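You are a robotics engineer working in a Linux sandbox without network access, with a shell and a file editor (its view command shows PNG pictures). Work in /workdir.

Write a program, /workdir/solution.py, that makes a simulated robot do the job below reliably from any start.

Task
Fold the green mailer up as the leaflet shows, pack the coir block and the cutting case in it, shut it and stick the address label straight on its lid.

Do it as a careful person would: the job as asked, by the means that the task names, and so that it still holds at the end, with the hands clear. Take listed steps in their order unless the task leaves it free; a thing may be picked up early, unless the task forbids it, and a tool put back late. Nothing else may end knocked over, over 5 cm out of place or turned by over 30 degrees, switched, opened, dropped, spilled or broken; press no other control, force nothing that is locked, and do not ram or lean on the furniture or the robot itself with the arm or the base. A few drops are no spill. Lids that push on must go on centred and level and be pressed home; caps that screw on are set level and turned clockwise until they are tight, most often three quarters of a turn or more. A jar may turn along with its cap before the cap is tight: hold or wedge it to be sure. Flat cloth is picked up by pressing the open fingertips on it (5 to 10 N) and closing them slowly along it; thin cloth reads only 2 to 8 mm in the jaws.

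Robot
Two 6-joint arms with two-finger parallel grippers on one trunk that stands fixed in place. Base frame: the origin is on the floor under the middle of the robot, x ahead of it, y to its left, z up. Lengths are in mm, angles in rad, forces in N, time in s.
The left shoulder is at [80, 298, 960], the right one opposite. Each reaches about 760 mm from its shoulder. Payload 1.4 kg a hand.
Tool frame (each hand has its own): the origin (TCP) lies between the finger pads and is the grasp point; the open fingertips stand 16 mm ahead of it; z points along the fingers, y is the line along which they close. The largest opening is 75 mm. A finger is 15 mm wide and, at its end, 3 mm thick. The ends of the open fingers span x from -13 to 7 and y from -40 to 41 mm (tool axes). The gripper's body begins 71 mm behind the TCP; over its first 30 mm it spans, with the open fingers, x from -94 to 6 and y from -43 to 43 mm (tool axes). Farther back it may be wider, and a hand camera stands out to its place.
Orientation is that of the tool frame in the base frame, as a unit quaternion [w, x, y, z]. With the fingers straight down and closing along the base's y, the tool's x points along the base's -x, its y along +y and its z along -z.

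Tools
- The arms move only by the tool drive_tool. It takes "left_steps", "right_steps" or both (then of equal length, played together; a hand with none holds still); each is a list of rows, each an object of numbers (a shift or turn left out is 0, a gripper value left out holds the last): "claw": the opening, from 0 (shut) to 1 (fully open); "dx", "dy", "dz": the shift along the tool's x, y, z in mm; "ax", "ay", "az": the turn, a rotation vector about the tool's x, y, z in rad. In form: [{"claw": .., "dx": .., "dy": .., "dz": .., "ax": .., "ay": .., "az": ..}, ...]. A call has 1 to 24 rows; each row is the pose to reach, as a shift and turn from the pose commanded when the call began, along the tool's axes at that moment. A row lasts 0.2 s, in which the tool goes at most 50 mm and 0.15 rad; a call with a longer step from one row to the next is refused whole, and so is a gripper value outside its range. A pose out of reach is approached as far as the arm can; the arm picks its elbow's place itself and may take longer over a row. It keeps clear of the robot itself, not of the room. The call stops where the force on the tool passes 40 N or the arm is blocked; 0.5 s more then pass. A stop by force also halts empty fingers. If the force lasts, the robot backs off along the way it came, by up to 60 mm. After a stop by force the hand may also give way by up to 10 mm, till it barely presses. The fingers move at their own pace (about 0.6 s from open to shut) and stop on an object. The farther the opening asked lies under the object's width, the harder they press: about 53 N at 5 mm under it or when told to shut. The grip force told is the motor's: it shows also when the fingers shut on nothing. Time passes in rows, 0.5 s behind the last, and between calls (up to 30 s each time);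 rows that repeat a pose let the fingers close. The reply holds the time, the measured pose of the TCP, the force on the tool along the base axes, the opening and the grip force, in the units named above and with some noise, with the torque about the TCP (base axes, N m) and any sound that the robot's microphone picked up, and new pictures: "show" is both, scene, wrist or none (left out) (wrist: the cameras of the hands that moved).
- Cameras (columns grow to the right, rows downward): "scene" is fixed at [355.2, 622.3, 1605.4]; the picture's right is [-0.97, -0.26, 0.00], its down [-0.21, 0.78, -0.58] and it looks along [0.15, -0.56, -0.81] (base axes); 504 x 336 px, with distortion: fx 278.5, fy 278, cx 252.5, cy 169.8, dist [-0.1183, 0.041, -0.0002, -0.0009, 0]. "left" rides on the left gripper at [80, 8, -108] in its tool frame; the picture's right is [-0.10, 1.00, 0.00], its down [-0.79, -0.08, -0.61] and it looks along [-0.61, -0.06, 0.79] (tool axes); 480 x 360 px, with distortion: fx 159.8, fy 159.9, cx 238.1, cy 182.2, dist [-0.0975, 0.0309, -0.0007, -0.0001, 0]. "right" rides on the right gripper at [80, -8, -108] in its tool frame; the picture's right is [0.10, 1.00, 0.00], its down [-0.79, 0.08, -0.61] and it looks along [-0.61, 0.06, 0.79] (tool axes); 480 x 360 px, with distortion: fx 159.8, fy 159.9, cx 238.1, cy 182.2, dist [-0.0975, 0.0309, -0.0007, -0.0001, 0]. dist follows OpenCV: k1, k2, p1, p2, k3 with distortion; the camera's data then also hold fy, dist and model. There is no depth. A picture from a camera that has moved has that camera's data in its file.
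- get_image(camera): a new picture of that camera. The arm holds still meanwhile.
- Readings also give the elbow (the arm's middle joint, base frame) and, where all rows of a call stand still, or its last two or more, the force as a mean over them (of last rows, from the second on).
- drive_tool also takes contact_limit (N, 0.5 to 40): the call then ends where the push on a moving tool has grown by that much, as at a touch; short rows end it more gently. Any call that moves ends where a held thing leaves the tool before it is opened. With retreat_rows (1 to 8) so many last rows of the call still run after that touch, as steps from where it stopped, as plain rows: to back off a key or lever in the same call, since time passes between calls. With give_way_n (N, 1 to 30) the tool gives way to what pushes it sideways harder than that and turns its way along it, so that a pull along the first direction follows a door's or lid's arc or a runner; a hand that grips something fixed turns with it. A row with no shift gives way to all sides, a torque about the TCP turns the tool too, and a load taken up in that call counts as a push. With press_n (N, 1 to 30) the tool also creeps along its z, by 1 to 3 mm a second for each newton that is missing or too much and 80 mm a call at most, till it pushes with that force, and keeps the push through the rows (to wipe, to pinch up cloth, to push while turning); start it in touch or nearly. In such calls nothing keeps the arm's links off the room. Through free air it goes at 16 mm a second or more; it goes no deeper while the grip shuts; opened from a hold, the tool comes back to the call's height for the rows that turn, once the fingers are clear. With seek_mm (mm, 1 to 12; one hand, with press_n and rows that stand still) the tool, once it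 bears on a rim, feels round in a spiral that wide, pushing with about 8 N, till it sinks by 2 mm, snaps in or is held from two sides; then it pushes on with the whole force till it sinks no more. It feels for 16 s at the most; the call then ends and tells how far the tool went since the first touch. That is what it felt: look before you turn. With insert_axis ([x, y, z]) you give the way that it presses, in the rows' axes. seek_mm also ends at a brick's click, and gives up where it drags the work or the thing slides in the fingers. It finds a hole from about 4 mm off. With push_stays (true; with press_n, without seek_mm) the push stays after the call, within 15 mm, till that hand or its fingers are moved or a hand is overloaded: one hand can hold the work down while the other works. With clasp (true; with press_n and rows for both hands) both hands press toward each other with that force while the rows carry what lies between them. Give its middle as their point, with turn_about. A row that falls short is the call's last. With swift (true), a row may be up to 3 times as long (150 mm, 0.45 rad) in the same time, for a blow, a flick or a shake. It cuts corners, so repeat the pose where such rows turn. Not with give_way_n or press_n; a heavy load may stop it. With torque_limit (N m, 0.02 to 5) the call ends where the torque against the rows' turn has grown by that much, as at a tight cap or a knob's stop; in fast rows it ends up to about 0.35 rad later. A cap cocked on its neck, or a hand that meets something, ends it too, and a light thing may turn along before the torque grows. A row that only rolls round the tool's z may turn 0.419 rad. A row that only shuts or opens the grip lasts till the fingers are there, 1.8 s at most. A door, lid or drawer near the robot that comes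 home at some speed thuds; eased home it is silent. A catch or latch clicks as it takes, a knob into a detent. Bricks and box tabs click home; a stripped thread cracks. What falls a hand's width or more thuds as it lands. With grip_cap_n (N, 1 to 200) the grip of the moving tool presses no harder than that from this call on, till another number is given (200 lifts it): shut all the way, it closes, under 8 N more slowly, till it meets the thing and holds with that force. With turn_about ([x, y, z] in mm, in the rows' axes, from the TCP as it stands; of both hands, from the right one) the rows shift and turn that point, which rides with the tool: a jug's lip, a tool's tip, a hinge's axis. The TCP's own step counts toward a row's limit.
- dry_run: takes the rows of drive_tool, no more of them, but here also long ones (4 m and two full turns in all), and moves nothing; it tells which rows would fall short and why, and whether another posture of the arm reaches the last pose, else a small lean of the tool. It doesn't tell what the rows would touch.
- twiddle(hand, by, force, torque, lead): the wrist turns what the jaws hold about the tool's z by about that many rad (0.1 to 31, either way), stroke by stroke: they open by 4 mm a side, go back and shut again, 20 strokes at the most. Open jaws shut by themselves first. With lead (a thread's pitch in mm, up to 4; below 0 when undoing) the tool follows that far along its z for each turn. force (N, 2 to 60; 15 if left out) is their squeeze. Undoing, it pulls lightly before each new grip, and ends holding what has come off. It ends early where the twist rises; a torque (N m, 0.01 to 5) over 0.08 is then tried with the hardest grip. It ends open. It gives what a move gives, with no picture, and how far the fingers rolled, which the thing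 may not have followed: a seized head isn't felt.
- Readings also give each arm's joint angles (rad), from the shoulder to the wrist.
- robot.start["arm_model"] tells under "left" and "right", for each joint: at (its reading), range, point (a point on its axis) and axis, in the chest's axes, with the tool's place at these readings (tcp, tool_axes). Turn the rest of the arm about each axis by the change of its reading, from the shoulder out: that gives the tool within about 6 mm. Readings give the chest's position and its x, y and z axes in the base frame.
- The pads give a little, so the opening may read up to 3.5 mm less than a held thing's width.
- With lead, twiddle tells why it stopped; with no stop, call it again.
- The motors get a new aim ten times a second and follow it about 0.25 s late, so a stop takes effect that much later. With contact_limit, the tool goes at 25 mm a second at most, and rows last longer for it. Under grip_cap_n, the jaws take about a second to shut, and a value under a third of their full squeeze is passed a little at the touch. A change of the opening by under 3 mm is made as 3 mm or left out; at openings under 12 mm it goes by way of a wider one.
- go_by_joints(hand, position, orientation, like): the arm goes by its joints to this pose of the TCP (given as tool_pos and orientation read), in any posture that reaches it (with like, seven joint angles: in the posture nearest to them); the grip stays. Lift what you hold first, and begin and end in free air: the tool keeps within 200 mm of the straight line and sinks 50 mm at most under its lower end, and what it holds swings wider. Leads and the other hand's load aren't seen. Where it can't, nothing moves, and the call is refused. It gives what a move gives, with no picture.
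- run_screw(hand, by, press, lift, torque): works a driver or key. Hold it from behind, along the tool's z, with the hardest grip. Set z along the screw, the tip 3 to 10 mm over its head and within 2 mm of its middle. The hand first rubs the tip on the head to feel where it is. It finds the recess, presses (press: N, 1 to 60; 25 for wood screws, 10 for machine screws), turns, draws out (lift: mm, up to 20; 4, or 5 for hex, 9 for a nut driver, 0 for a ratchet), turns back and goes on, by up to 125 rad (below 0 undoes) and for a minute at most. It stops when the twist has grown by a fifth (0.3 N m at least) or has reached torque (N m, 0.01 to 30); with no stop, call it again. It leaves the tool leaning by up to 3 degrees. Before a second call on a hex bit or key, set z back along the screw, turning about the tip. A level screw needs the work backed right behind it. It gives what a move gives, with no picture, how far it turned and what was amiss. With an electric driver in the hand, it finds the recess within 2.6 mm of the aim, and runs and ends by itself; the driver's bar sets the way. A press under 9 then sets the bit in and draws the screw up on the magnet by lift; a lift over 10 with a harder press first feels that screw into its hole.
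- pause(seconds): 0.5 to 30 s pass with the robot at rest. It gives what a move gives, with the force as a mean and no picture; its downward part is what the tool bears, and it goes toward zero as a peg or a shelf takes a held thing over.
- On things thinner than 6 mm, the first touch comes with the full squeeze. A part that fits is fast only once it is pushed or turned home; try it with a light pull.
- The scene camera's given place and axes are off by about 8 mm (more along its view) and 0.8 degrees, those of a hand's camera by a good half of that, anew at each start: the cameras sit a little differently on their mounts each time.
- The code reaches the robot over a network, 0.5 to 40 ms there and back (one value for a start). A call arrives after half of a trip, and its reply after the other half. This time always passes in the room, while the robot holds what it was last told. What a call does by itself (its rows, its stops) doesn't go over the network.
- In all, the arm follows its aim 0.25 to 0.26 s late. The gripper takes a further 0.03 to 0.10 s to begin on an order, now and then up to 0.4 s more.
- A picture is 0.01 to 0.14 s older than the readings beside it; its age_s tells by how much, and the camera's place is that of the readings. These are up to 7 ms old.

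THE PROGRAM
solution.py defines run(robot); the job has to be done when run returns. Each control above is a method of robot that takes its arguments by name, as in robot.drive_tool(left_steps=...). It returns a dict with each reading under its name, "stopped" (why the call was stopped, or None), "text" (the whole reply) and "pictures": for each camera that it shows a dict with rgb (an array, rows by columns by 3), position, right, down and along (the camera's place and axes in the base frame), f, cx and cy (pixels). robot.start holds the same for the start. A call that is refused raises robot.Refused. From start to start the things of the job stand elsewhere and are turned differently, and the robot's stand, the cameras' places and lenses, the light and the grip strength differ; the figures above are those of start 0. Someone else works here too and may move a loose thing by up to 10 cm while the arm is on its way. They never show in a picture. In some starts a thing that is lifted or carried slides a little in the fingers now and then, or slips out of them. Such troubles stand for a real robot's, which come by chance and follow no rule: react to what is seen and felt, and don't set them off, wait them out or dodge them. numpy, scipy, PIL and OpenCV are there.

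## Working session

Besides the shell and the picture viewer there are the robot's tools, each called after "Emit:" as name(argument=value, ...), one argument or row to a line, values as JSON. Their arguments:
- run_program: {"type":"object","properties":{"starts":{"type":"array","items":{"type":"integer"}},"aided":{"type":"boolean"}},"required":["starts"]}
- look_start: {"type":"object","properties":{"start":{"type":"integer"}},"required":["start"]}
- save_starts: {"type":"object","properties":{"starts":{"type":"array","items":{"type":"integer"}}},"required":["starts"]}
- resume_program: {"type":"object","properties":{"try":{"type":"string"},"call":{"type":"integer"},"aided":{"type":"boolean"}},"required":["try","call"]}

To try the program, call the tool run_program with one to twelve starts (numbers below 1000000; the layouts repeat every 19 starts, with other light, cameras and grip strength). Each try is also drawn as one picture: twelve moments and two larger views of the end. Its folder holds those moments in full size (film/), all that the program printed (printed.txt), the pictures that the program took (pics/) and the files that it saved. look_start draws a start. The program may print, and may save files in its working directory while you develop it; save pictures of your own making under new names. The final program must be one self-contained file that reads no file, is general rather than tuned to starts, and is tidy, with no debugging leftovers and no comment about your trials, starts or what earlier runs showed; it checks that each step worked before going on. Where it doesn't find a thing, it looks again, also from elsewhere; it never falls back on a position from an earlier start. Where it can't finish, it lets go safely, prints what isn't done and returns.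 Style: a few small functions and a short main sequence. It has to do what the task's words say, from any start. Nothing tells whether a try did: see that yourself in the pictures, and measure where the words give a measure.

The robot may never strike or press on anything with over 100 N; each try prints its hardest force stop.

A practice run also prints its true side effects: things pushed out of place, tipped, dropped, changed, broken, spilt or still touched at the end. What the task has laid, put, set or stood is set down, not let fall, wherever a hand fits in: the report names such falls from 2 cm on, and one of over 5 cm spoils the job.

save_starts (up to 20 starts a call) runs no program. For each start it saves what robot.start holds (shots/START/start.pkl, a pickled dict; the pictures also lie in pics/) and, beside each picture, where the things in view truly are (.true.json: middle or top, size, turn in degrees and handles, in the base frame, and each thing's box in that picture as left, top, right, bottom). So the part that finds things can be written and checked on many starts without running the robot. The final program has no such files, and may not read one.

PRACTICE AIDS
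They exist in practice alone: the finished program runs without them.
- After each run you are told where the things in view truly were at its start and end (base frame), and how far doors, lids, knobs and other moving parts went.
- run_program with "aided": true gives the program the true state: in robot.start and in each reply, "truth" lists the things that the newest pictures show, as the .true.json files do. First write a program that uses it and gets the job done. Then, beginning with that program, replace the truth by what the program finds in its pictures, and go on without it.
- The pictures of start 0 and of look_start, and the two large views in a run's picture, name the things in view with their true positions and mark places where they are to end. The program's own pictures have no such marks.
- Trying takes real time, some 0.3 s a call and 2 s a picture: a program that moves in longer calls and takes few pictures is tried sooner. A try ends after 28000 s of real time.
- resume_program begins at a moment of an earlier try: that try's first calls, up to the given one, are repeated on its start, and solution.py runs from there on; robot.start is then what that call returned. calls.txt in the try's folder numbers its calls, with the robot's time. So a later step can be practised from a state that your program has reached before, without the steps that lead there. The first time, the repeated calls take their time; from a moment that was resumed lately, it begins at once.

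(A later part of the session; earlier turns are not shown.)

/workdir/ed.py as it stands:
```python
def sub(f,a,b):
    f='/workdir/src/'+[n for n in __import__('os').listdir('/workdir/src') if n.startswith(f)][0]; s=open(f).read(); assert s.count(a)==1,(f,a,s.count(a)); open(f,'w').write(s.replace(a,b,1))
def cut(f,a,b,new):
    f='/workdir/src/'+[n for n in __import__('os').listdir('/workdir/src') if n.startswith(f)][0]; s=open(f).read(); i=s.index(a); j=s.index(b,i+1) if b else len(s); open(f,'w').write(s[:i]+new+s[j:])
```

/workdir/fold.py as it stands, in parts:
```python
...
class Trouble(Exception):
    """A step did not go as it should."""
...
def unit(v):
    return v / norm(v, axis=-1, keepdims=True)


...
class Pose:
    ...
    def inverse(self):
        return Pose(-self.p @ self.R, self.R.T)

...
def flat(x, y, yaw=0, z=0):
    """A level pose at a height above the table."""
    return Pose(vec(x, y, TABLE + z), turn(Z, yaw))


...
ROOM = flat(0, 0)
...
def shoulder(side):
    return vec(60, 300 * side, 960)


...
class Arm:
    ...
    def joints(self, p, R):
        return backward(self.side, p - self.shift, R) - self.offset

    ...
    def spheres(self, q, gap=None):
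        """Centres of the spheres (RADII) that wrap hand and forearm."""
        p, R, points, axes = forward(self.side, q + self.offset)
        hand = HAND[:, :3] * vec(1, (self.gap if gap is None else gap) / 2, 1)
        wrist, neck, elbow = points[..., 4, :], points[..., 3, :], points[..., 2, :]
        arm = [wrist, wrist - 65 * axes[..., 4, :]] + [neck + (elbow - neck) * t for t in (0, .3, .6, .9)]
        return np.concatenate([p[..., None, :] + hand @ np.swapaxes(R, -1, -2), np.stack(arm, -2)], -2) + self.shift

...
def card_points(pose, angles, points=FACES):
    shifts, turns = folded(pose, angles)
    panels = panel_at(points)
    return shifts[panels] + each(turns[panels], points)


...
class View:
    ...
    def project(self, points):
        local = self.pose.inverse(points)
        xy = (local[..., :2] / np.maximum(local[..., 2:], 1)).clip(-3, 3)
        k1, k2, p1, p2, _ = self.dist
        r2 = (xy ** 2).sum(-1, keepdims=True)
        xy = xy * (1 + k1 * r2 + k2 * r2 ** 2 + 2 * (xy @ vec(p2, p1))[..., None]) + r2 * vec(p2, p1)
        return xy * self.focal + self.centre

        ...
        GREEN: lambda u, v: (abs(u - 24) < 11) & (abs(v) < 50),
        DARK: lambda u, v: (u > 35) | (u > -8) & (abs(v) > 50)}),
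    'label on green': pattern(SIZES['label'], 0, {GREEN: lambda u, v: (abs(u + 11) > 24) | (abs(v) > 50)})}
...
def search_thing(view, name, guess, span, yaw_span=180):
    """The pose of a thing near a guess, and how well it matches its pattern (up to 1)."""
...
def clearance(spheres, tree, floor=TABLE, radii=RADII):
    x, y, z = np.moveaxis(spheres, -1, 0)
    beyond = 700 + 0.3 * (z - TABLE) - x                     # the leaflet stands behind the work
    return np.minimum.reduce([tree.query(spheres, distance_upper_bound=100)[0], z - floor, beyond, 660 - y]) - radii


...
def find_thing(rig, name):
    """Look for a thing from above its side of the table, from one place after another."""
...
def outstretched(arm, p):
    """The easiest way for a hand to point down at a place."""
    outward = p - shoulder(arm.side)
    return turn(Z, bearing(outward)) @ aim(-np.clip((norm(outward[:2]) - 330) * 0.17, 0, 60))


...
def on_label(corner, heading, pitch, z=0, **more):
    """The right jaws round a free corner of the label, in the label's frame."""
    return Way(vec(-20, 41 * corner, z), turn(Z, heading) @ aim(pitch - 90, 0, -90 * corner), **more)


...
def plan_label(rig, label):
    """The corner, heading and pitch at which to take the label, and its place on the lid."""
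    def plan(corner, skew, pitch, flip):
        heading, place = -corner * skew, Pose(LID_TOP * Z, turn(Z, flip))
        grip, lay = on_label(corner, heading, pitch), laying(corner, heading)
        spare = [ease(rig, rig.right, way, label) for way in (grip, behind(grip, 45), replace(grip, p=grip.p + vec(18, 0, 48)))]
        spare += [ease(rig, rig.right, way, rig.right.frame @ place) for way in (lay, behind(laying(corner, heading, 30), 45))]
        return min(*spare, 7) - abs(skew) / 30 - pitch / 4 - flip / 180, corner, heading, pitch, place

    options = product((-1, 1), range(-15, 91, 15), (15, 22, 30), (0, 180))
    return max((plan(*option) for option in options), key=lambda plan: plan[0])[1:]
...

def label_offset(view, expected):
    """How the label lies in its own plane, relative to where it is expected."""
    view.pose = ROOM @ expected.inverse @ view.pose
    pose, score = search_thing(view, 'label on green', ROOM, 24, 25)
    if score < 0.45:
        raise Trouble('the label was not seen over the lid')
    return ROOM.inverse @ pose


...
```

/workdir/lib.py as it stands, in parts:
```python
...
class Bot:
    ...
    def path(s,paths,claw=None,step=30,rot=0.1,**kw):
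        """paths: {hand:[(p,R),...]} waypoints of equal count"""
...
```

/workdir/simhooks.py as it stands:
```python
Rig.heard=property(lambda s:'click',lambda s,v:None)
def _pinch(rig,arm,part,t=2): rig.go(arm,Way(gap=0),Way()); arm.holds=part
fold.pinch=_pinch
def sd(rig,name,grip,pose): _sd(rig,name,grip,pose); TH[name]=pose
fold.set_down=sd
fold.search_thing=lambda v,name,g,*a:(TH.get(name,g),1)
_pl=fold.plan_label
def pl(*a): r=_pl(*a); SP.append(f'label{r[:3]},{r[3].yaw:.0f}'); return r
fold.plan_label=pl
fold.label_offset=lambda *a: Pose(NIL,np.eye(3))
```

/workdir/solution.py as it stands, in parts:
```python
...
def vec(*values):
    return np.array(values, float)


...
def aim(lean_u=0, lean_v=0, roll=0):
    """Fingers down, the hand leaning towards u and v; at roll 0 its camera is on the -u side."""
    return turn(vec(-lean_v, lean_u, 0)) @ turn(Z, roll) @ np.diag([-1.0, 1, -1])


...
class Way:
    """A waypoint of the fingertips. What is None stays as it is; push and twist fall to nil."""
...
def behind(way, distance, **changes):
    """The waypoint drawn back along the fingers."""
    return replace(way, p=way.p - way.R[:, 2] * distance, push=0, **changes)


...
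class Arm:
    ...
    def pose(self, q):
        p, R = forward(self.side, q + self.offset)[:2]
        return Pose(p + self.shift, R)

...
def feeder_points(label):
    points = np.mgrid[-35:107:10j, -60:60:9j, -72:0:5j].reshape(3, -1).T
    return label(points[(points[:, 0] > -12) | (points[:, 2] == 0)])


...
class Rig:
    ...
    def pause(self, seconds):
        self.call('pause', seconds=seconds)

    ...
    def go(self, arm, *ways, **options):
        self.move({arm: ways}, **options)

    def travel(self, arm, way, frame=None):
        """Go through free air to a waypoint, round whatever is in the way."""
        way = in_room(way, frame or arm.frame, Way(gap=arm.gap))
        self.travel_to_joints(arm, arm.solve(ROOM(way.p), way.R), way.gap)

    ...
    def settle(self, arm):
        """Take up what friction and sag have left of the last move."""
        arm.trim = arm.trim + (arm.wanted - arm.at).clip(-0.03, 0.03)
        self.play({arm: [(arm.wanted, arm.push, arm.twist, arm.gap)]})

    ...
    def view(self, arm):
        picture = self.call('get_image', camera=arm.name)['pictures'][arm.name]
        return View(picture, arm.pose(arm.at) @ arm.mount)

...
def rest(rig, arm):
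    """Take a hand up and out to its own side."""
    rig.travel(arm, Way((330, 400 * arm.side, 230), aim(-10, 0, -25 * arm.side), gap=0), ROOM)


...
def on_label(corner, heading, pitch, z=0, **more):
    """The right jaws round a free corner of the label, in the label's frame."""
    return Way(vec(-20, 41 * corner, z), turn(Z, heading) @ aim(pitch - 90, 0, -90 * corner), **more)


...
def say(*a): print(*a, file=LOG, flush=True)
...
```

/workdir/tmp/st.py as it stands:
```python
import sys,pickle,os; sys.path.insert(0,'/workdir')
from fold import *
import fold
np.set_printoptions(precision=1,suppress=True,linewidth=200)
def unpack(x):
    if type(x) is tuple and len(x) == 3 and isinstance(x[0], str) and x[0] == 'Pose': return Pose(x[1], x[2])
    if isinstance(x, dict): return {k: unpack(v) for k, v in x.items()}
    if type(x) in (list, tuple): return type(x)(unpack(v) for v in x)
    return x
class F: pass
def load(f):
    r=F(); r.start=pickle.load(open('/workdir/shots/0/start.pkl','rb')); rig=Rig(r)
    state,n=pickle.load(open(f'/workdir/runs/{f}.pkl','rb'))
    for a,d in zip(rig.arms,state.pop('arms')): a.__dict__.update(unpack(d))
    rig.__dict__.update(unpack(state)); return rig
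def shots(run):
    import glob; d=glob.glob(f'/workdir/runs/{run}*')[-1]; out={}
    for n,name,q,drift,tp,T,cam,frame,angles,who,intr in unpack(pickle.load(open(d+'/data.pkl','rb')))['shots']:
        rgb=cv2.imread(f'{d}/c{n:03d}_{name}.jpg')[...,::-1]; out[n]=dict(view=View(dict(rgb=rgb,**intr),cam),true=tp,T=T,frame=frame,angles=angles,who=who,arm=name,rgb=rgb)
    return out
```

Emit:
resume_program(
  try="080_start1",
  call=361,
  aided=true,
)

```text
start 1: the program ran to its end; ended at 795 s after 15 calls; force stops 0; side effects: swap label is still touched; picture: runs/081_start1/film.png
truly, at the start (base frame, mm): green mailer middle [459.0, 185.0, 736.0], turned -107.0 degrees; coir block middle [328.0, 377.0, 743.0], turned 101.0 degrees; green mailer inside top [463.0, 184.0, 738.0], turned -107.0 degrees; cutting case middle [597.0, 492.0, 743.0], turned -92.0 degrees; address label middle [519.0, -181.0, 810.0], turned -115.0 degrees; green mailer right front ear middle [350.0, 98.0, 736.0], turned to -0.0 degrees (shut 90.0, open 0.0); green mailer right inner wall middle [404.0, 3.0, 736.0], turned to -0.0 degrees (shut 90.0, open 0.0); green mailer right wall top middle [413.0, 33.0, 736.0], turned to -0.0 degrees (shut 90.0, open 0.0); green mailer right outer wall middle [423.0, 65.0, 736.0], turned to -0.0 degrees (shut 90.0, open 0.0); green mailer front wall middle [382.0, 208.0, 736.0], turned to 0.0 degrees (shut 90.0, open 0.0); green mailer left front ear middle [417.0, 318.0, 736.0], turned to -0.0 degrees (shut 90.0, open 0.0); green mailer right back ear middle [502.0, 52.0, 736.0], turned to 0.0 degrees (shut 90.0, open 0.0); green mailer left outer wall middle [496.0, 305.0, 736.0], turned to -0.0 degrees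 (shut 90.0, open 0.0); green mailer left wall top middle [505.0, 336.0, 736.0], turned to -0.0 degrees (shut 90.0, open 0.0); green mailer left inner wall middle [515.0, 367.0, 736.0], turned to -0.0 degrees (shut 90.0, open 0.0); green mailer back wall middle [537.0, 161.0, 736.0], turned to -0.0 degrees (shut 90.0, open 0.0)
truly, at the end (base frame, mm): green mailer middle [452.0, 82.0, 736.0], turned -77.0 degrees; green mailer inside top [456.0, 83.0, 738.0], turned -77.0 degrees; address label middle [481.0, -65.0, 818.0], turned -103.0 degrees; green mailer right wall top middle [472.0, -8.0, 796.0], turned to 87.6 degrees (shut 90.0, open 0.0); green mailer right lid wing middle [471.0, 2.0, 772.0], turned to 95.5 degrees (shut 90.0, open 0.0); green mailer right outer wall middle [473.0, -11.0, 766.0], turned to 89.5 degrees (shut 90.0, open 0.0); green mailer right inner wall middle [471.0, -4.0, 767.0], turned to 91.7 degrees (shut 90.0, open 0.0); green mailer right front ear middle [443.0, -14.0, 765.0], turned to 89.4 degrees (shut 90.0, open 0.0); label feeder middle [527.0, -81.0, 780.0], turned -103.0 degrees; green mailer lid middle [452.0, 82.0, 793.0], turned to 91.3 degrees (shut 90.0, open 0.0); green mailer tuck flap middle [404.0, 72.0, 765.0], turned to 88.3 degrees (shut 90.0, open 0.0); green mailer front wall middle [401.0, 71.0, 766.0], turned to 89.3 degrees (shut 90.0, open 0.0); green mailer back wall middle [501.0, 94.0, 766.0], turned to 91.1 degrees (shut 90.0, open 0.0); green mailer left lid wing middle [435.0, 160.0, 772.0], turned to 103.1 degrees (shut 90.0, open 0.0); green mailer left wall top middle [431.0, 173.0, 796.0], turned to 85.3 degrees (shut 90.0, open 0.0); green mailer left inner wall middle [432.0, 169.0, 767.0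], turned to 94.0 degrees (shut 90.0, open 0.0)
truly, parts that move: green mailer right front ear turns from 90 (shut) to 0 (open) degrees: -0 at the start, -0 to 89.4 on the way, 89.4 at the end; green mailer right inner wall turns from 90 (shut) to 0 (open) degrees: -0 at the start, -0 to 91.7 on the way, 91.7 at the end; green mailer right wall top turns from 90 (shut) to 0 (open) degrees: -0 at the start, -0 to 88.4 on the way, 87.6 at the end; green mailer right outer wall turns from 90 (shut) to 0 (open) degrees: -0 at the start, -0 to 89.6 on the way, 89.5 at the end; green mailer front wall turns from 90 (shut) to 0 (open) degrees: 0 at the start, 0 to 89.7 on the way, 89.3 at the end; green mailer left front ear turns from 90 (shut) to 0 (open) degrees: -0 at the start, -0 to -0 on the way, -0 at the end; green mailer right back ear turns from 90 (shut) to 0 (open) degrees: 0 at the start, 0 to 0 on the way, 0 at the end; green mailer left outer wall turns from 90 (shut) to 0 (open) degrees: -0 at the start, -0 to 89.5 on the way, 89.5 at the end
stick_label: the label was not seen over the lid
FAILED stick_label Trouble('the label was not seen over the lid')
```

```bash
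cd /workdir; ./ll 081; ./sheet.py 081 left,right 4 0.9 362 380; cat runs/081_start1/printed.txt | head; ls runs/081_start1/film
```

```text
===== take_label call 361 58s
363 THING label [518. -186.] -31 0.63 err [-0.6 -4.6] -6.4
365 THING label [523. -183.] -24 0.58 err [4. -2.] 0.6
369 take_label r [31 -146 74] d [0 -1 0] | Rwing:96 Linner:94 Lwing:103 lid:91 @[476 1] 5.1
370 take_label r [31 -146 74] d [1 -1 0] | Rwing:96 Linner:94 Lwing:103 lid:91 @[476 1] 5.1
371 take_label r [30 -168 144] d [-25 5 -65] | Rwing:96 Linner:94 Lwing:103 lid:91 @[476 1] 5.1
===== stick_label call 371 85s
375 aim_label r [-19 41 94] d [14 -60 -15] | Rwing:96 lid:91 flap:88 Lwing:103 @[452 82] 12.7
 searched 0.36 20 -> 0.86 54
376 LOOK aim_label l 0.86/54 [454 82 2] 13.5 tilt [0.5 0.2] err [2.2 -0.8] 0.9 back:89/91 front:89/89 lid:87/91 flap:90/88 Lwing:100/103 Rwing:96/96
376 THING label on green [-23. -34.] 43 0.32
FAILED Trouble('the label was not seen over the lid') attempt:1702 stick_label:1661 aim_label:1646 label_offset:1804 label_offset:1633
end 376 118s
/workdir/runs/081_start1 8
stick_label: the label was not seen over the lid
FAILED stick_label Trouble('the label was not seen over the lid')
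00_721s.png
01_721s.png
02_721s.png
03_761s.png
04_761s.png
05_761s.png
06_761s.png
07_761s.png
08_761s.png
09_795s.png
10_795s.png
11_795s.png
```

View /workdir/tmp/c.png

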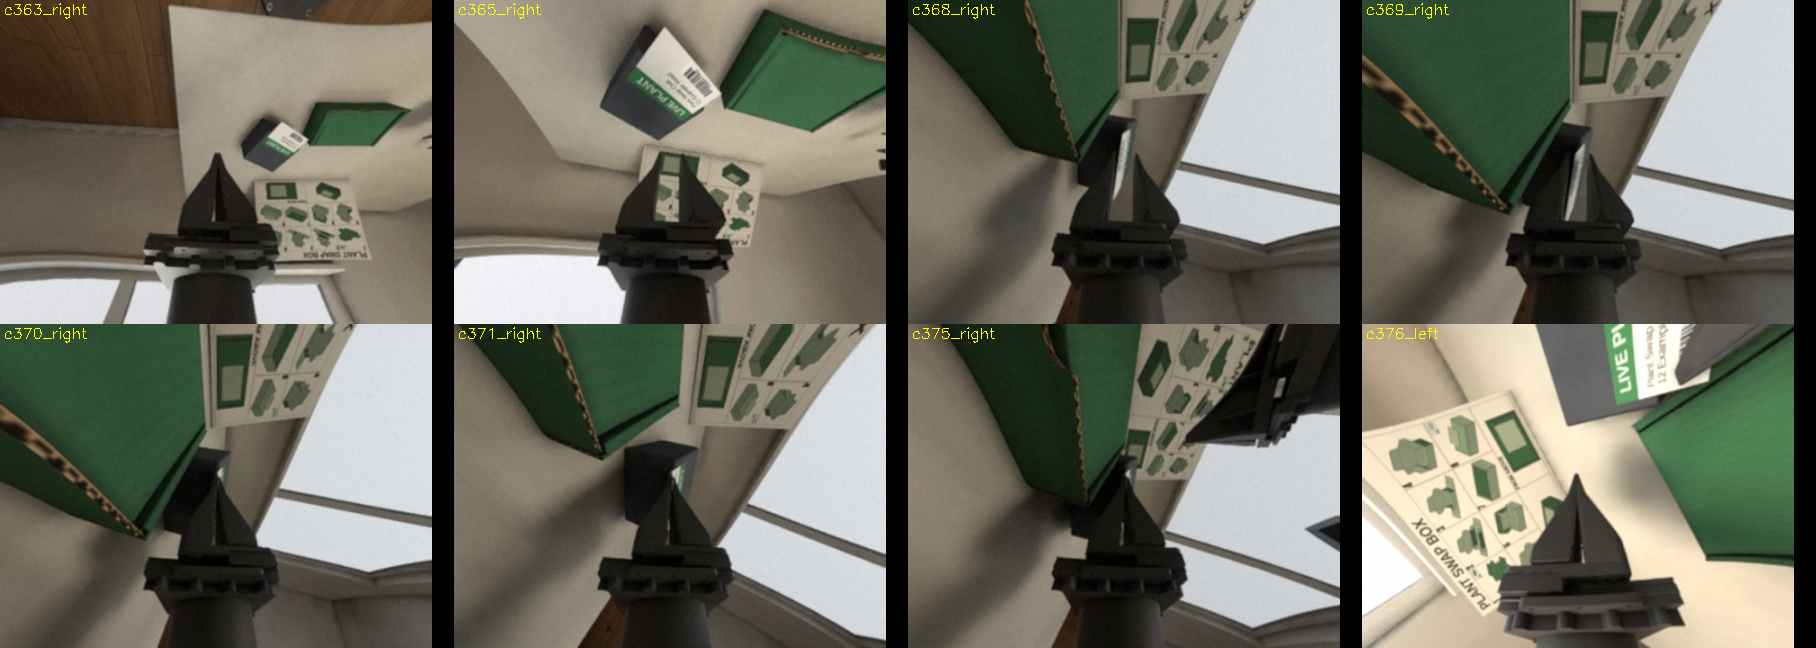

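```bash
cd /workdir && python3 - <<'EOF'
import cv2,numpy as np
fs=['081_start1/c369_right','081_start1/c370_right','081_start1/c371_right','081_start1/c375_right','080_start1/c368_right','080_start1/c369_right','080_start1/c370_right']
ims=[]
for f in fs:
    im=cv2.imread(f'runs/{f}.jpg')[110:250,175:305]; im=cv2.resize(im,None,fx=3.5,fy=3.5,interpolation=cv2.INTER_CUBIC); im=(255*(im/255.)**0.6).astype(np.uint8); cv2.putText(im,f,(5,15),0,.5,(0,255,255)); ims.append(im)
im=cv2.imread('runs/081_start1/c376_left.jpg')[0:140,190:480]; im=cv2.resize(im,(455,220)); ims.append(np.vstack([im,np.zeros((270,455,3),np.uint8)]))
cv2.imwrite('tmp/c.png',np.vstack([np.hstack(ims[:4]),np.hstack(ims[4:])]))
EOF
grep -n "" runs/081_start1/calls.txt | tail -16 | cut -c1-200
```

```text
361:361 757.8 s get_image
362:362 761.3 s drive_tool
363:363 761.4 s get_image
364:364 766.1 s drive_tool
365:365 766.2 s get_image
366:366 772.2 s drive_tool
367:367 775.4 s drive_tool
368:368 776.1 s drive_tool
369:369 777.6 s drive_tool
370:370 778.8 s drive_tool
371:371 784.0 s drive_tool
372:372 785.9 s drive_tool
373:373 791.3 s drive_tool
374:374 794.2 s drive_tool
375:375 795.4 s drive_tool
376:376 795.4 s get_image
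```

View /workdir/tmp/c.png

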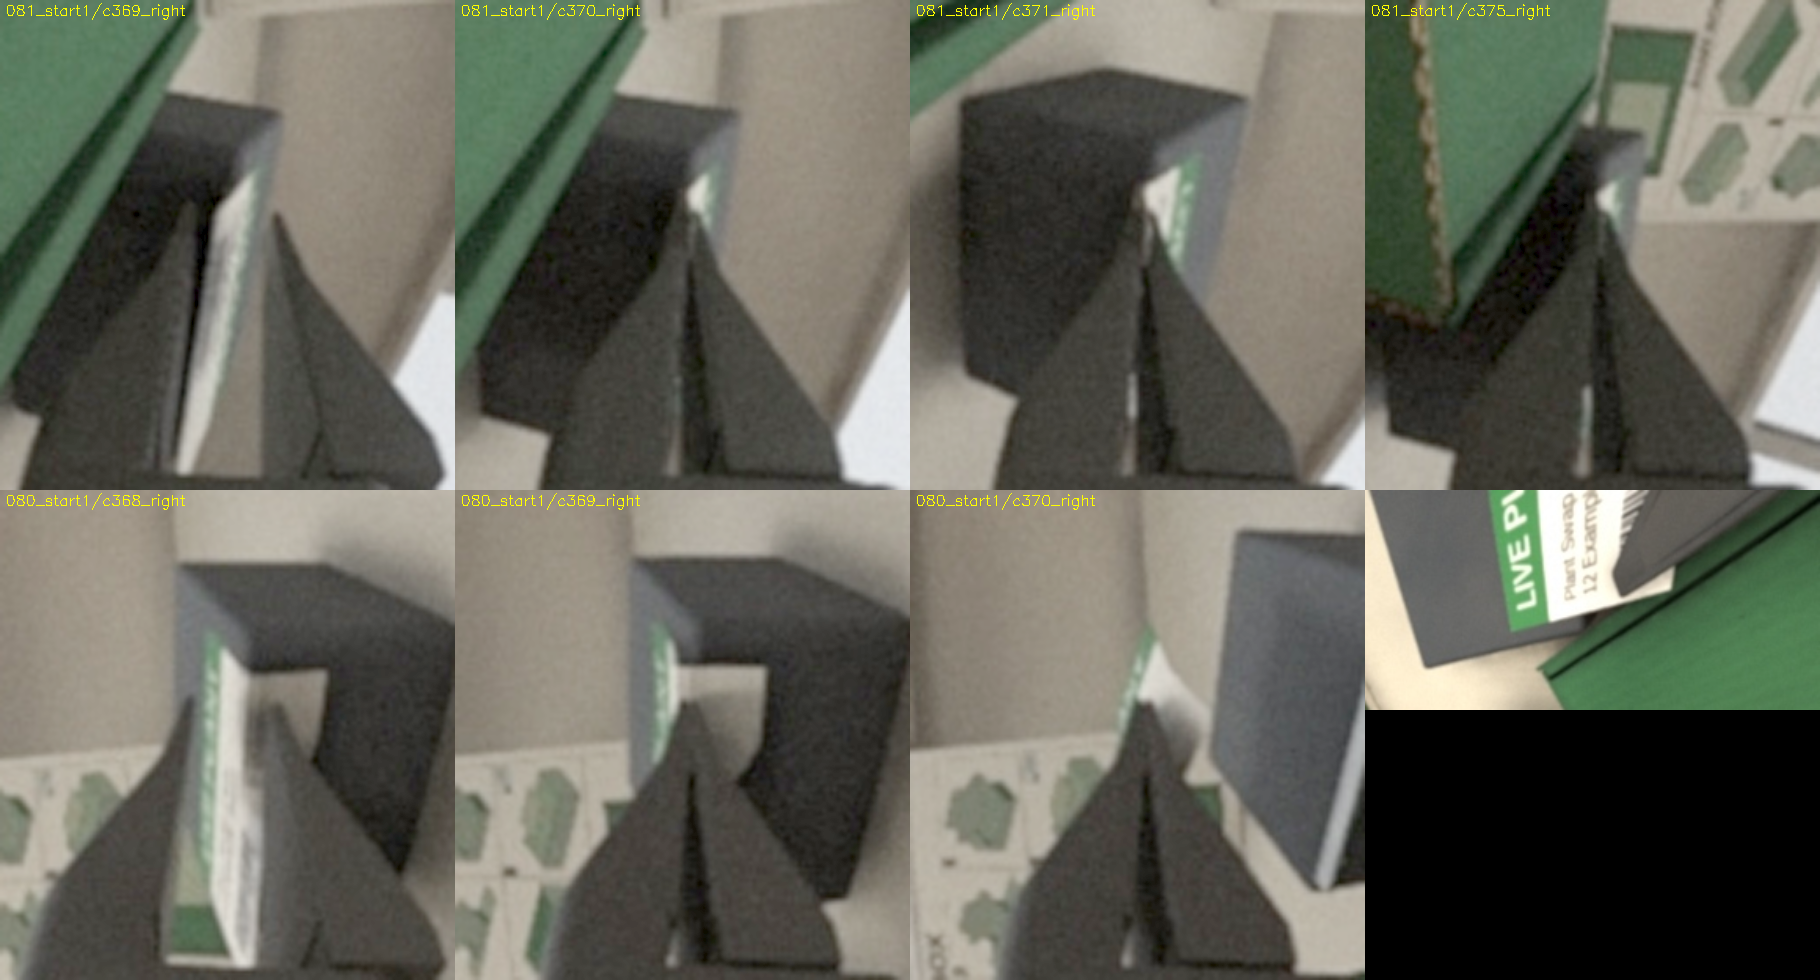

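View /workdir/runs/081_start1/film.png

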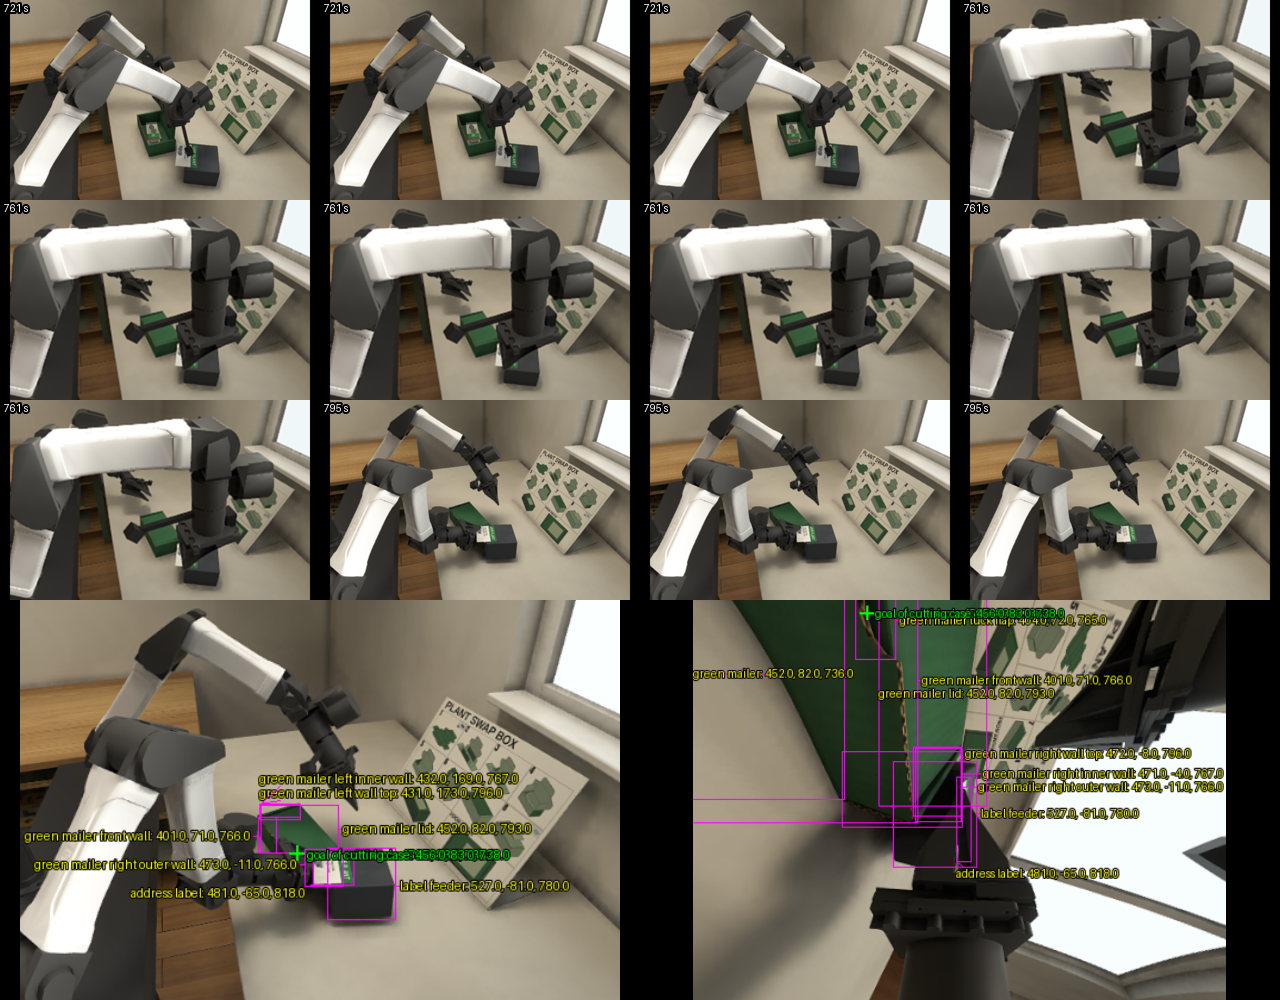

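```bash
cd /workdir && python3 - <<'EOF'
import cv2,numpy as np,glob
a=cv2.imread('runs/081_start1/c376_left.jpg')[0:130,240:400]; b=cv2.imread('runs/080_start1/c379_left.jpg')[80:210,140:300]; c=cv2.imread('runs/081_start1/c365_right.jpg')[20:150,150:310]
ims=[(255*(cv2.resize(i,None,fx=4,fy=4,interpolation=cv2.INTER_CUBIC)/255.)**0.7).astype(np.uint8) for i in (a,b,c)]
cv2.imwrite('tmp/c.png',np.hstack(ims))
print(sorted(glob.glob('runs/06[6-8]*/c*'))[:40])
EOF
python3 - <<'EOF'
import json
j=json.load(open('/workdir/shots/1/pics/000_scene.true.json'))
for t in (j['things'] if isinstance(j,dict) else j):
    if 'label' in t['name']: print(t)
import sys; sys.path.insert(0,'/workdir/tmp')
from st import *
for n,s in shots('081').items():
    print(n,[ (k,v) for k,v in s['T'].items() if 'label' in k])
EOF
```

```text
['runs/066_start0/calls.txt', 'runs/067_start0/calls.txt', 'runs/068_start0/calls.txt']
{'name': 'address label', 'centre': [519.0, -181.0, 810.0], 'size': [100.0, 70.0, 0.0], 'yaw': -115.0, 'tilt': 0, 'foot_top_z': [810.0, 811.0], 'box': [277, 241, 315, 283]}
363 [('address label', {'name': 'address label', 'centre': [519.0, -181.0, 810.0], 'size': [100.0, 70.0, 0.0], 'yaw': -115.0, 'tilt': 0, 'foot_top_z': [810.0, 811.0]})]
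365 [('address label', {'name': 'address label', 'centre': [519.0, -181.0, 810.0], 'size': [100.0, 70.0, 0.0], 'yaw': -115.0, 'tilt': 0, 'foot_top_z': [810.0, 811.0]}), ('label feeder', {'name': 'label feeder', 'centre': [562.0, -201.0, 772.0], 'size': [120.0, 118.0, 75.0], 'yaw': -115.0, 'tilt': 0, 'foot_top_z': [735.0, 810.0]})]
376 [('address label', {'name': 'address label', 'centre': [481.0, -65.0, 818.0], 'size': [100.0, 70.0, 0.0], 'yaw': -103.0, 'tilt': 7, 'foot_top_z': [811.0, 826.0]}), ('label feeder', {'name': 'label feeder', 'centre': [527.0, -81.0, 780.0], 'size': [120.0, 118.0, 75.0], 'yaw': -103.0, 'tilt': 7, 'foot_top_z': [735.0, 824.0]})]
```

View /workdir/tmp/c.png

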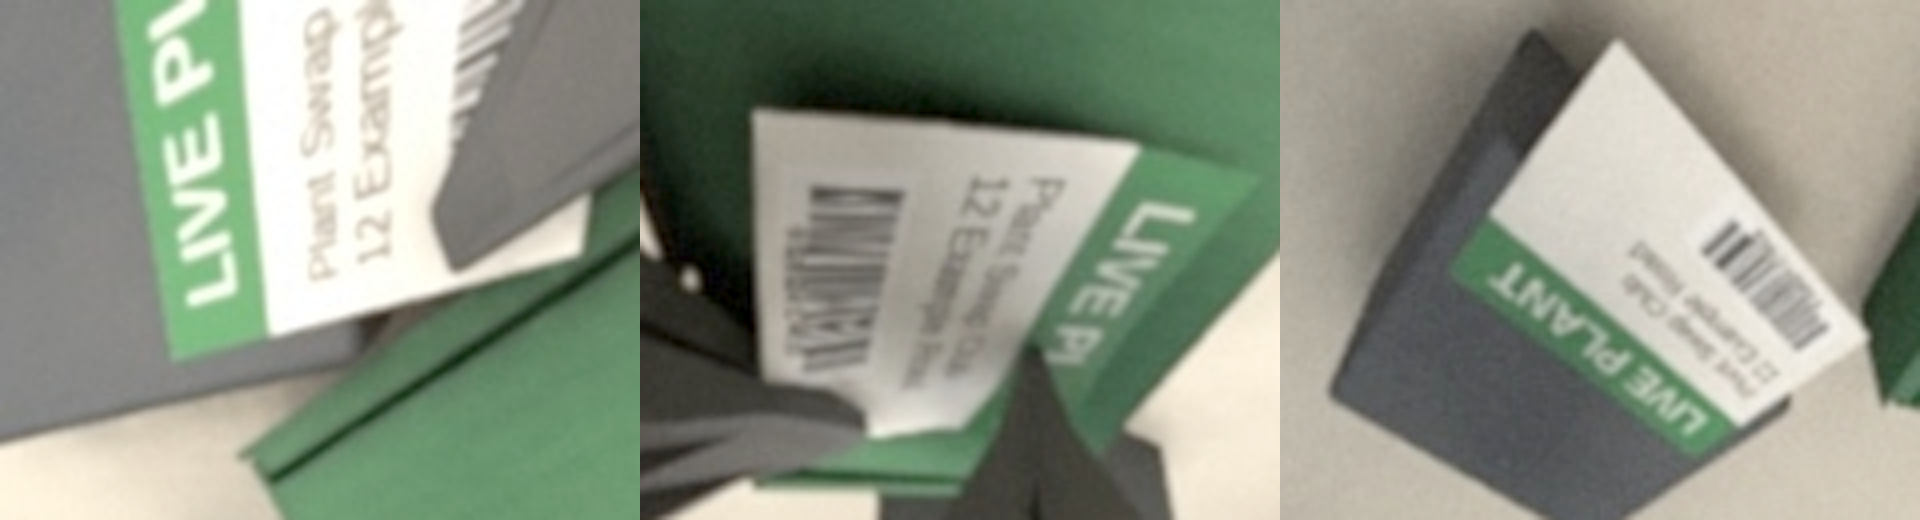

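```bash
cd /workdir && python3 - <<'EOF'
import sys; sys.path.insert(0,'/workdir/tmp')
from st import *
S=shots('081'); out=[]
for n in (365,363):
    v=S[n]['view']; P=flat(519,-181,-25,75)
    g=np.mgrid[-50:125:.25,-70:70:.25,0:1].transpose(1,2,3,0)[:,:,0]
    im=cv2.remap(S[n]['rgb'].copy(),v.project(P(g)).astype(np.float32),None,cv2.INTER_CUBIC)[...,::-1].copy()
    for u in range(-40,121,10): cv2.line(im,(0,(u+50)*4),(15,(u+50)*4),(0,0,255)); cv2.putText(im,str(u),(17,(u+50)*4+4),0,.4,(0,0,255))
    cv2.rectangle(im,(80,60),(480,340),(255,0,0)); out.append(im)
cv2.imwrite('tmp/c.png',np.hstack(out))
EOF
```

```text
(no output)
```

View /workdir/tmp/c.png

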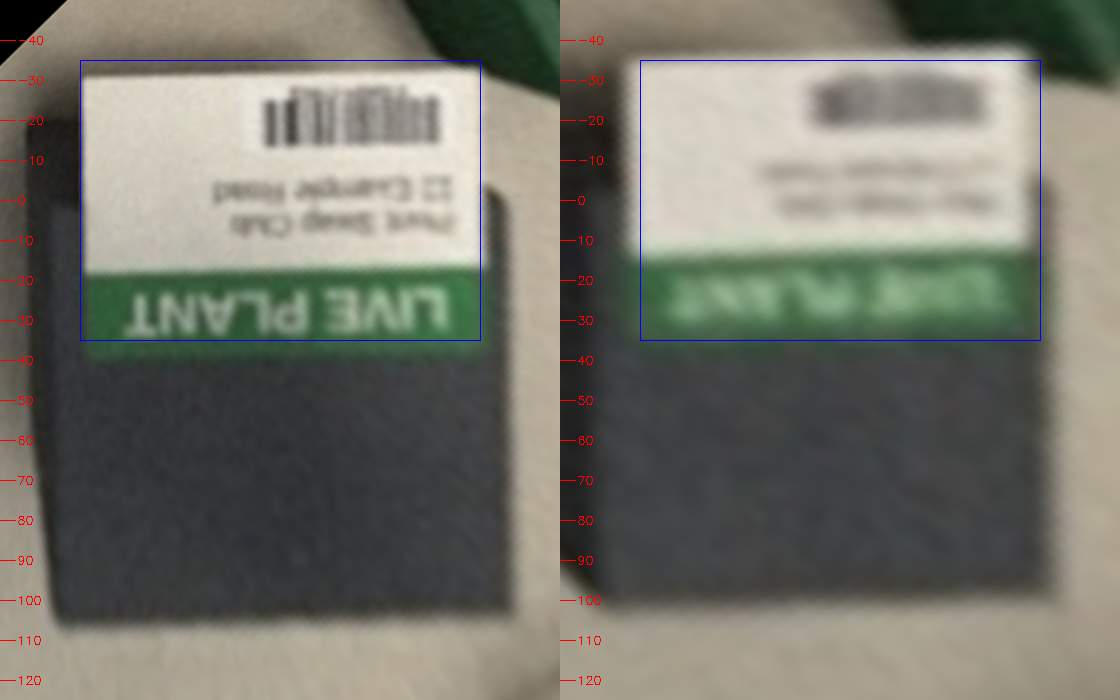

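```bash
cd /workdir && cat > tmp/exp1.py <<'EOF'

def take_label(rig):
    right = rig.right; label = flat(519 + 2, -181 - 1, -25, 75); rig.feeder = feeder_points(label)
    for corner, u, v, pitch in EXP:
        grip = on_label(corner, 0, pitch, gap=20); grip.p = vec(u, v * corner, 0); say('TRY', corner, u, v, pitch)
        rig.travel(right, behind(grip, 45), label); rig.settle(right)
        rig.go(right, behind(grip, 40), grip, frame=label, step=10)
        rig.go(right, Way(gap=0), Way(), grip_cap_n=200); right.frame = label
        for du, dv, z in ((2, 0, 11), (6, 0, 18), (10, 3, 26), (14, 6, 36)):
            rig.go(right, Way(grip.p + vec(du, -corner * dv, z)), frame=label, step=4)
        rig.pause(2)
        lag = (right.pose(right.wanted).p - right.pose(right.at).p)[2]; say('LAG', lag)
        rig.travel(rig.left, Way((-60, 60 + corner * 20, 130), aim(-25, 35, 70), gap=0), label); rig.view(rig.left)
        if lag < 15: break
        rig.go(right, Way(grip.p), frame=label, step=6); rig.go(right, Way(gap=20), Way(), behind(grip, 45), frame=label, step=10)
        rest(rig, rig.left)
STEPS = STEPS[:-2] + (take_label,)
EXP = [(1, -27, 41, 15), (1, -24, 46, 15), (-1, -17, 41, 15), (-1, -24, 41, 15)]
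EOF
./build 'dict(show=("take_label",), quiet=("travel","survey","rest","stroke","park","settle","pick","bring","set_down"), resume="080_start1/take_label")' && cat tmp/exp1.py >> solution.py
```

```text
(no output)
```

Emit:
resume_program(
  try="080_start1",
  call=361,
  aided=true,
)

```text
start 1: the program ran to its end; ended at 787 s after 13 calls; force stops 0; side effects: swap label is still touched; picture: runs/082_start1/film.png
truly, at the start (base frame, mm): green mailer middle [459.0, 185.0, 736.0], turned -107.0 degrees; coir block middle [328.0, 377.0, 743.0], turned 101.0 degrees; green mailer inside top [463.0, 184.0, 738.0], turned -107.0 degrees; cutting case middle [597.0, 492.0, 743.0], turned -92.0 degrees; address label middle [519.0, -181.0, 810.0], turned -115.0 degrees; green mailer right front ear middle [350.0, 98.0, 736.0], turned to -0.0 degrees (shut 90.0, open 0.0); green mailer right inner wall middle [404.0, 3.0, 736.0], turned to -0.0 degrees (shut 90.0, open 0.0); green mailer right wall top middle [413.0, 33.0, 736.0], turned to -0.0 degrees (shut 90.0, open 0.0); green mailer right outer wall middle [423.0, 65.0, 736.0], turned to -0.0 degrees (shut 90.0, open 0.0); green mailer front wall middle [382.0, 208.0, 736.0], turned to 0.0 degrees (shut 90.0, open 0.0); green mailer left front ear middle [417.0, 318.0, 736.0], turned to -0.0 degrees (shut 90.0, open 0.0); green mailer right back ear middle [502.0, 52.0, 736.0], turned to 0.0 degrees (shut 90.0, open 0.0); green mailer left outer wall middle [496.0, 305.0, 736.0], turned to -0.0 degrees (shut 90.0, open 0.0); green mailer left wall top middle [505.0, 336.0, 736.0], turned to -0.0 degrees (shut 90.0, open 0.0); green mailer left inner wall middle [515.0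, 367.0, 736.0], turned to -0.0 degrees (shut 90.0, open 0.0); green mailer back wall middle [537.0, 161.0, 736.0], turned to -0.0 degrees (shut 90.0, open 0.0)
truly, at the end (base frame, mm): green mailer inside top [481.0, 2.0, 738.0], turned -84.0 degrees; address label middle [523.0, -192.0, 833.0], turned -119.0 degrees; green mailer right wall top middle [486.0, -91.0, 796.0], turned to 88.3 degrees (shut 90.0, open 0.0); green mailer right outer wall middle [486.0, -94.0, 766.0], turned to 89.5 degrees (shut 90.0, open 0.0); green mailer right lid wing middle [486.0, -81.0, 772.0], turned to 95.7 degrees (shut 90.0, open 0.0); green mailer right inner wall middle [486.0, -87.0, 767.0], turned to 91.0 degrees (shut 90.0, open 0.0); green mailer right front ear middle [457.0, -94.0, 765.0], turned to 89.4 degrees (shut 90.0, open 0.0); label feeder middle [562.0, -201.0, 772.0], turned -115.0 degrees; green mailer lid middle [477.0, 1.0, 793.0], turned to 91.4 degrees (shut 90.0, open 0.0); green mailer back wall middle [528.0, 6.0, 766.0], turned to 91.2 degrees (shut 90.0, open 0.0); green mailer tuck flap middle [428.0, -4.0, 765.0], turned to 88.2 degrees (shut 90.0, open 0.0); green mailer front wall middle [425.0, -4.0, 766.0], turned to 89.2 degrees (shut 90.0, open 0.0); green mailer left wall top middle [468.0, 93.0, 796.0], turned to 85.3 degrees (shut 90.0, open 0.0); green mailer left inner wall middle [468.0, 90.0, 767.0], turned to 94.0 degrees (shut 90.0, open 0.0); green mailer left outer wall middle [468.0, 97.0, 766.0], turned to 89.5 degrees (shut 90.0, open 0.0); green mailer left front ear middle [439.0, 90.0, 765.0], turned to 89.4 degrees (shut 90.0, open 0.0)
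truly, parts that move: green mailer right front ear turns from 90 (shut) to 0 (open) degrees: -0 at the start, -0 to 89.4 on the way, 89.4 at the end; green mailer right inner wall turns from 90 (shut) to 0 (open) degrees: -0 at the start, -0 to 91 on the way, 91 at the end; green mailer right wall top turns from 90 (shut) to 0 (open) degrees: -0 at the start, -0 to 88.3 on the way, 88.3 at the end; green mailer right outer wall turns from 90 (shut) to 0 (open) degrees: -0 at the start, -0 to 89.5 on the way, 89.5 at the end; green mailer front wall turns from 90 (shut) to 0 (open) degrees: 0 at the start, 0 to 89.2 on the way, 89.2 at the end; green mailer left front ear turns from 90 (shut) to 0 (open) degrees: -0 at the start, -0 to 89.4 on the way, 89.4 at the end; green mailer right back ear turns from 90 (shut) to 0 (open) degrees: 0 at the start, 0 to 0 on the way, 0 at the end; green mailer left outer wall turns from 90 (shut) to 0 (open) degrees: -0 at the start, -0 to 89.5 on the way, 89.5 at the end
```

```bash
cd /workdir && ./ll | sed 's/|.*//'; ./sheet.py 082 left,right 5 0.75 362 420
```

```text
===== take_label call 361 0s
TRY 1 -27 41 15
365 take_label r [23 -141 74] d [3 0 3] 
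366 take_label r [23 -141 74] d [3 0 2] 
367 take_label r [-25 41 11] d [1 1 1] 
368 take_label r [-21 41 18] d [-3 0 -4] 
369 take_label r [-17 38 26] d [0 -5 -5] 
370 take_label r [-13 35 36] d [2 0 1] 
LAG -0.49344890299028066
end 374 26s
/workdir/runs/082_start1 8
```

View /workdir/tmp/c.png

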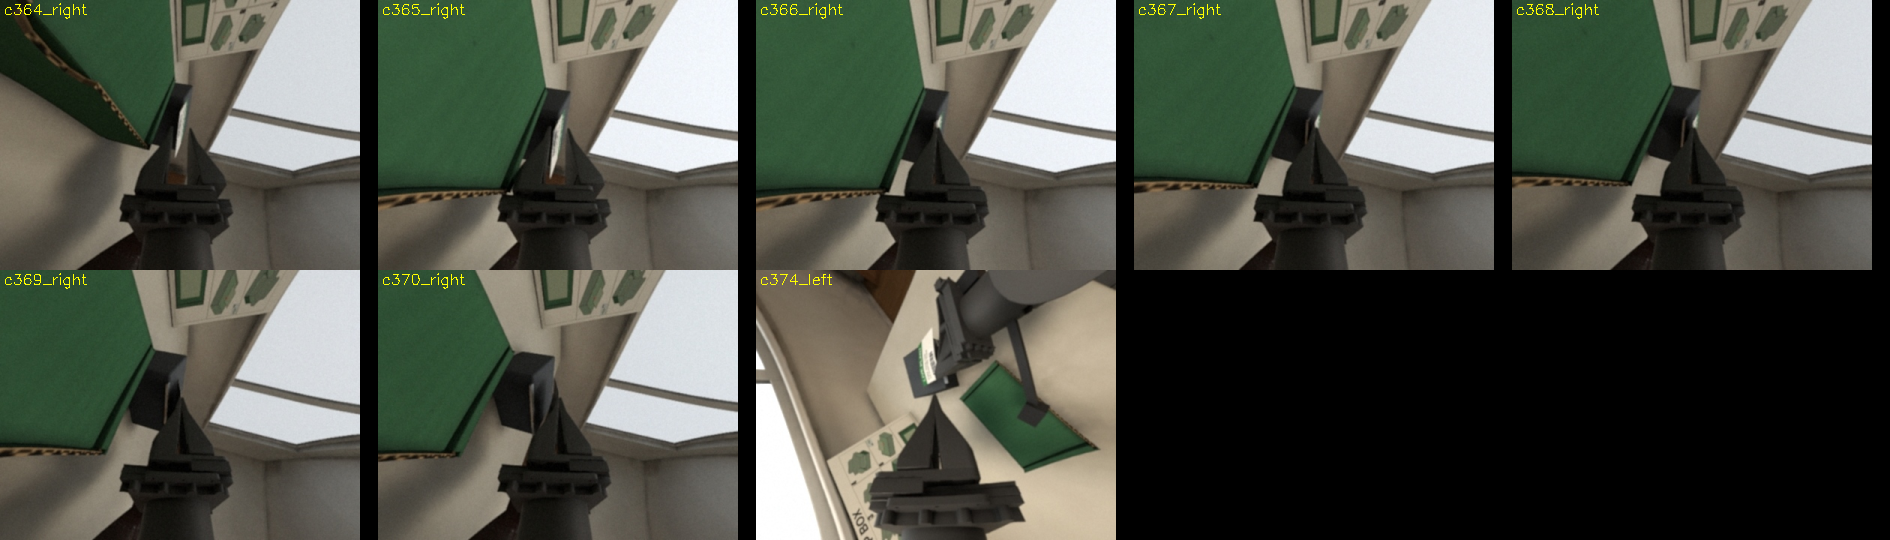

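```bash
cd /workdir
cat > tmp/e1.py <<'EOF'
from ed import *
sub('8q', 'vec(-20, 41 * corner, z)', 'vec(-25, 42 * corner, z)')
sub('3', '(u > -8) & (abs(v) > 50)', '(u > 0) & (abs(v) > 50)')
sub('8q', '''        return min(*spare, 7) - abs(skew) / 30 - pitch / 4 - flip / 180, corner, heading, pitch, place

''', '''        hand = rig.right.spheres(rig.right.joints(label(grip.p), label.R @ grip.R), 20)
        return (min(*spare, 7, clearance(hand, box).min() / 2 + 6) - abs(skew) / 30 - pitch / 4 - flip / 180,
                corner, heading, pitch, place)

    box = cKDTree(card_points(rig.right.frame, rig.angles))
''')
cut('8q', 'def take_label', 'def label_offset', '''def peel(rig, label, grip):
    """Pinch the label and lift it; if it clings to the feeder, let it go again."""
    right, inward = rig.right, vec(1, -np.sign(grip.p[1]), 1)
    ways = [Way(grip.p + inward * shift) for shift in ((0, 0, 5), (2, 0, 11), (6, 0, 18), (10, 3, 26), (14, 6, 36))]
    rig.go(right, behind(grip, 40), grip, frame=label, step=10)
    rig.go(right, Way(gap=0), Way(), grip_cap_n=200)
    rig.go(right, *ways, Way(), Way(), frame=label, step=4)
    if right.pose(right.at).p[2] < right.pose(right.wanted).p[2] - 15:
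        rig.go(right, *ways[::-1], grip, Way(gap=20), Way(), behind(grip, 45), frame=label, step=6)
        return False
    rig.go(right, Way(grip.p + inward * (18, 10, 48)), Way(grip.p + inward * (10, 20, 70)), frame=label, step=6)
    return True


def take_label(rig):
    """Peel the label off its feeder by a corner."""
    right, label = rig.right, find_thing(rig, 'label')
    over = ROOM.inverse(label.p) + 30 * unit((label.p - shoulder(right.side)) * vec(1, 1, 0)) + 90 * Z
    rig.travel(right, Way(over, outstretched(right, label.p), gap=20), ROOM)
    label, score = search_thing(rig.view(right), 'label', label, 40, 30)
    if score < 0.45:
        raise Trouble('the label could not be made out')
    rig.feeder = feeder_points(label)
    rig.label_plan = plan_label(rig, label)
    grip = on_label(*rig.label_plan[:3])
    rig.travel(right, behind(grip, 45), label)
    rig.settle(right)
    for shallower in (0, 4, 8):
        if peel(rig, label, replace(grip, p=grip.p - shallower * X)):
            right.holds, right.grasped = 'label', 0
            return
    raise Trouble('the label did not come off the feeder')


''')
EOF
PYTHONPATH=. python3 tmp/e1.py
./build 'dict(show=("stick_label",), quiet=("travel","survey","rest","stroke","park","settle","pick","bring","set_down"), resume="080_start1/take_label")'; SP=1 ./sim.py all take_label 2>&1 | sed -E 's/^([0-9]+ [0-9]+) .*(label.*)/\1 \2/' | cut -c1-200 | head -19 | tr '\n' ' '
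```

```text
0 338 label(-1, 0, 15),0 1 285 label(1, 15, 22),0 2 240 label(1, -90, 30),180 3 295 label(-1, -15, 30),0 4 325 label(-1, -15, 30),0 5 295 label(-1, 60, 15),0 6 325 label(-1, -15, 30),0 7 384 label(1, 15, 15),0 8 290 label(-1, -15, 22),0 9 TROUBLE the right arm cannot reach [ 261. -331.  832.] ['take_label:1636', 'travel:670', 'solve:242'] 9 270 label(-1, -15, 30),0 10 240 label(1, 15, 30),0 11 290 label(1, 15, 15),0 12 334 label(-1, -15, 15),0 13 345 label(-1, -15, 22),0 14 275 label(1, 15, 22),0 15 225 label(1, -90, 30),180 16 315 label(-1, 0, 15),0 17 280 label(1, 15, 30),0 
```

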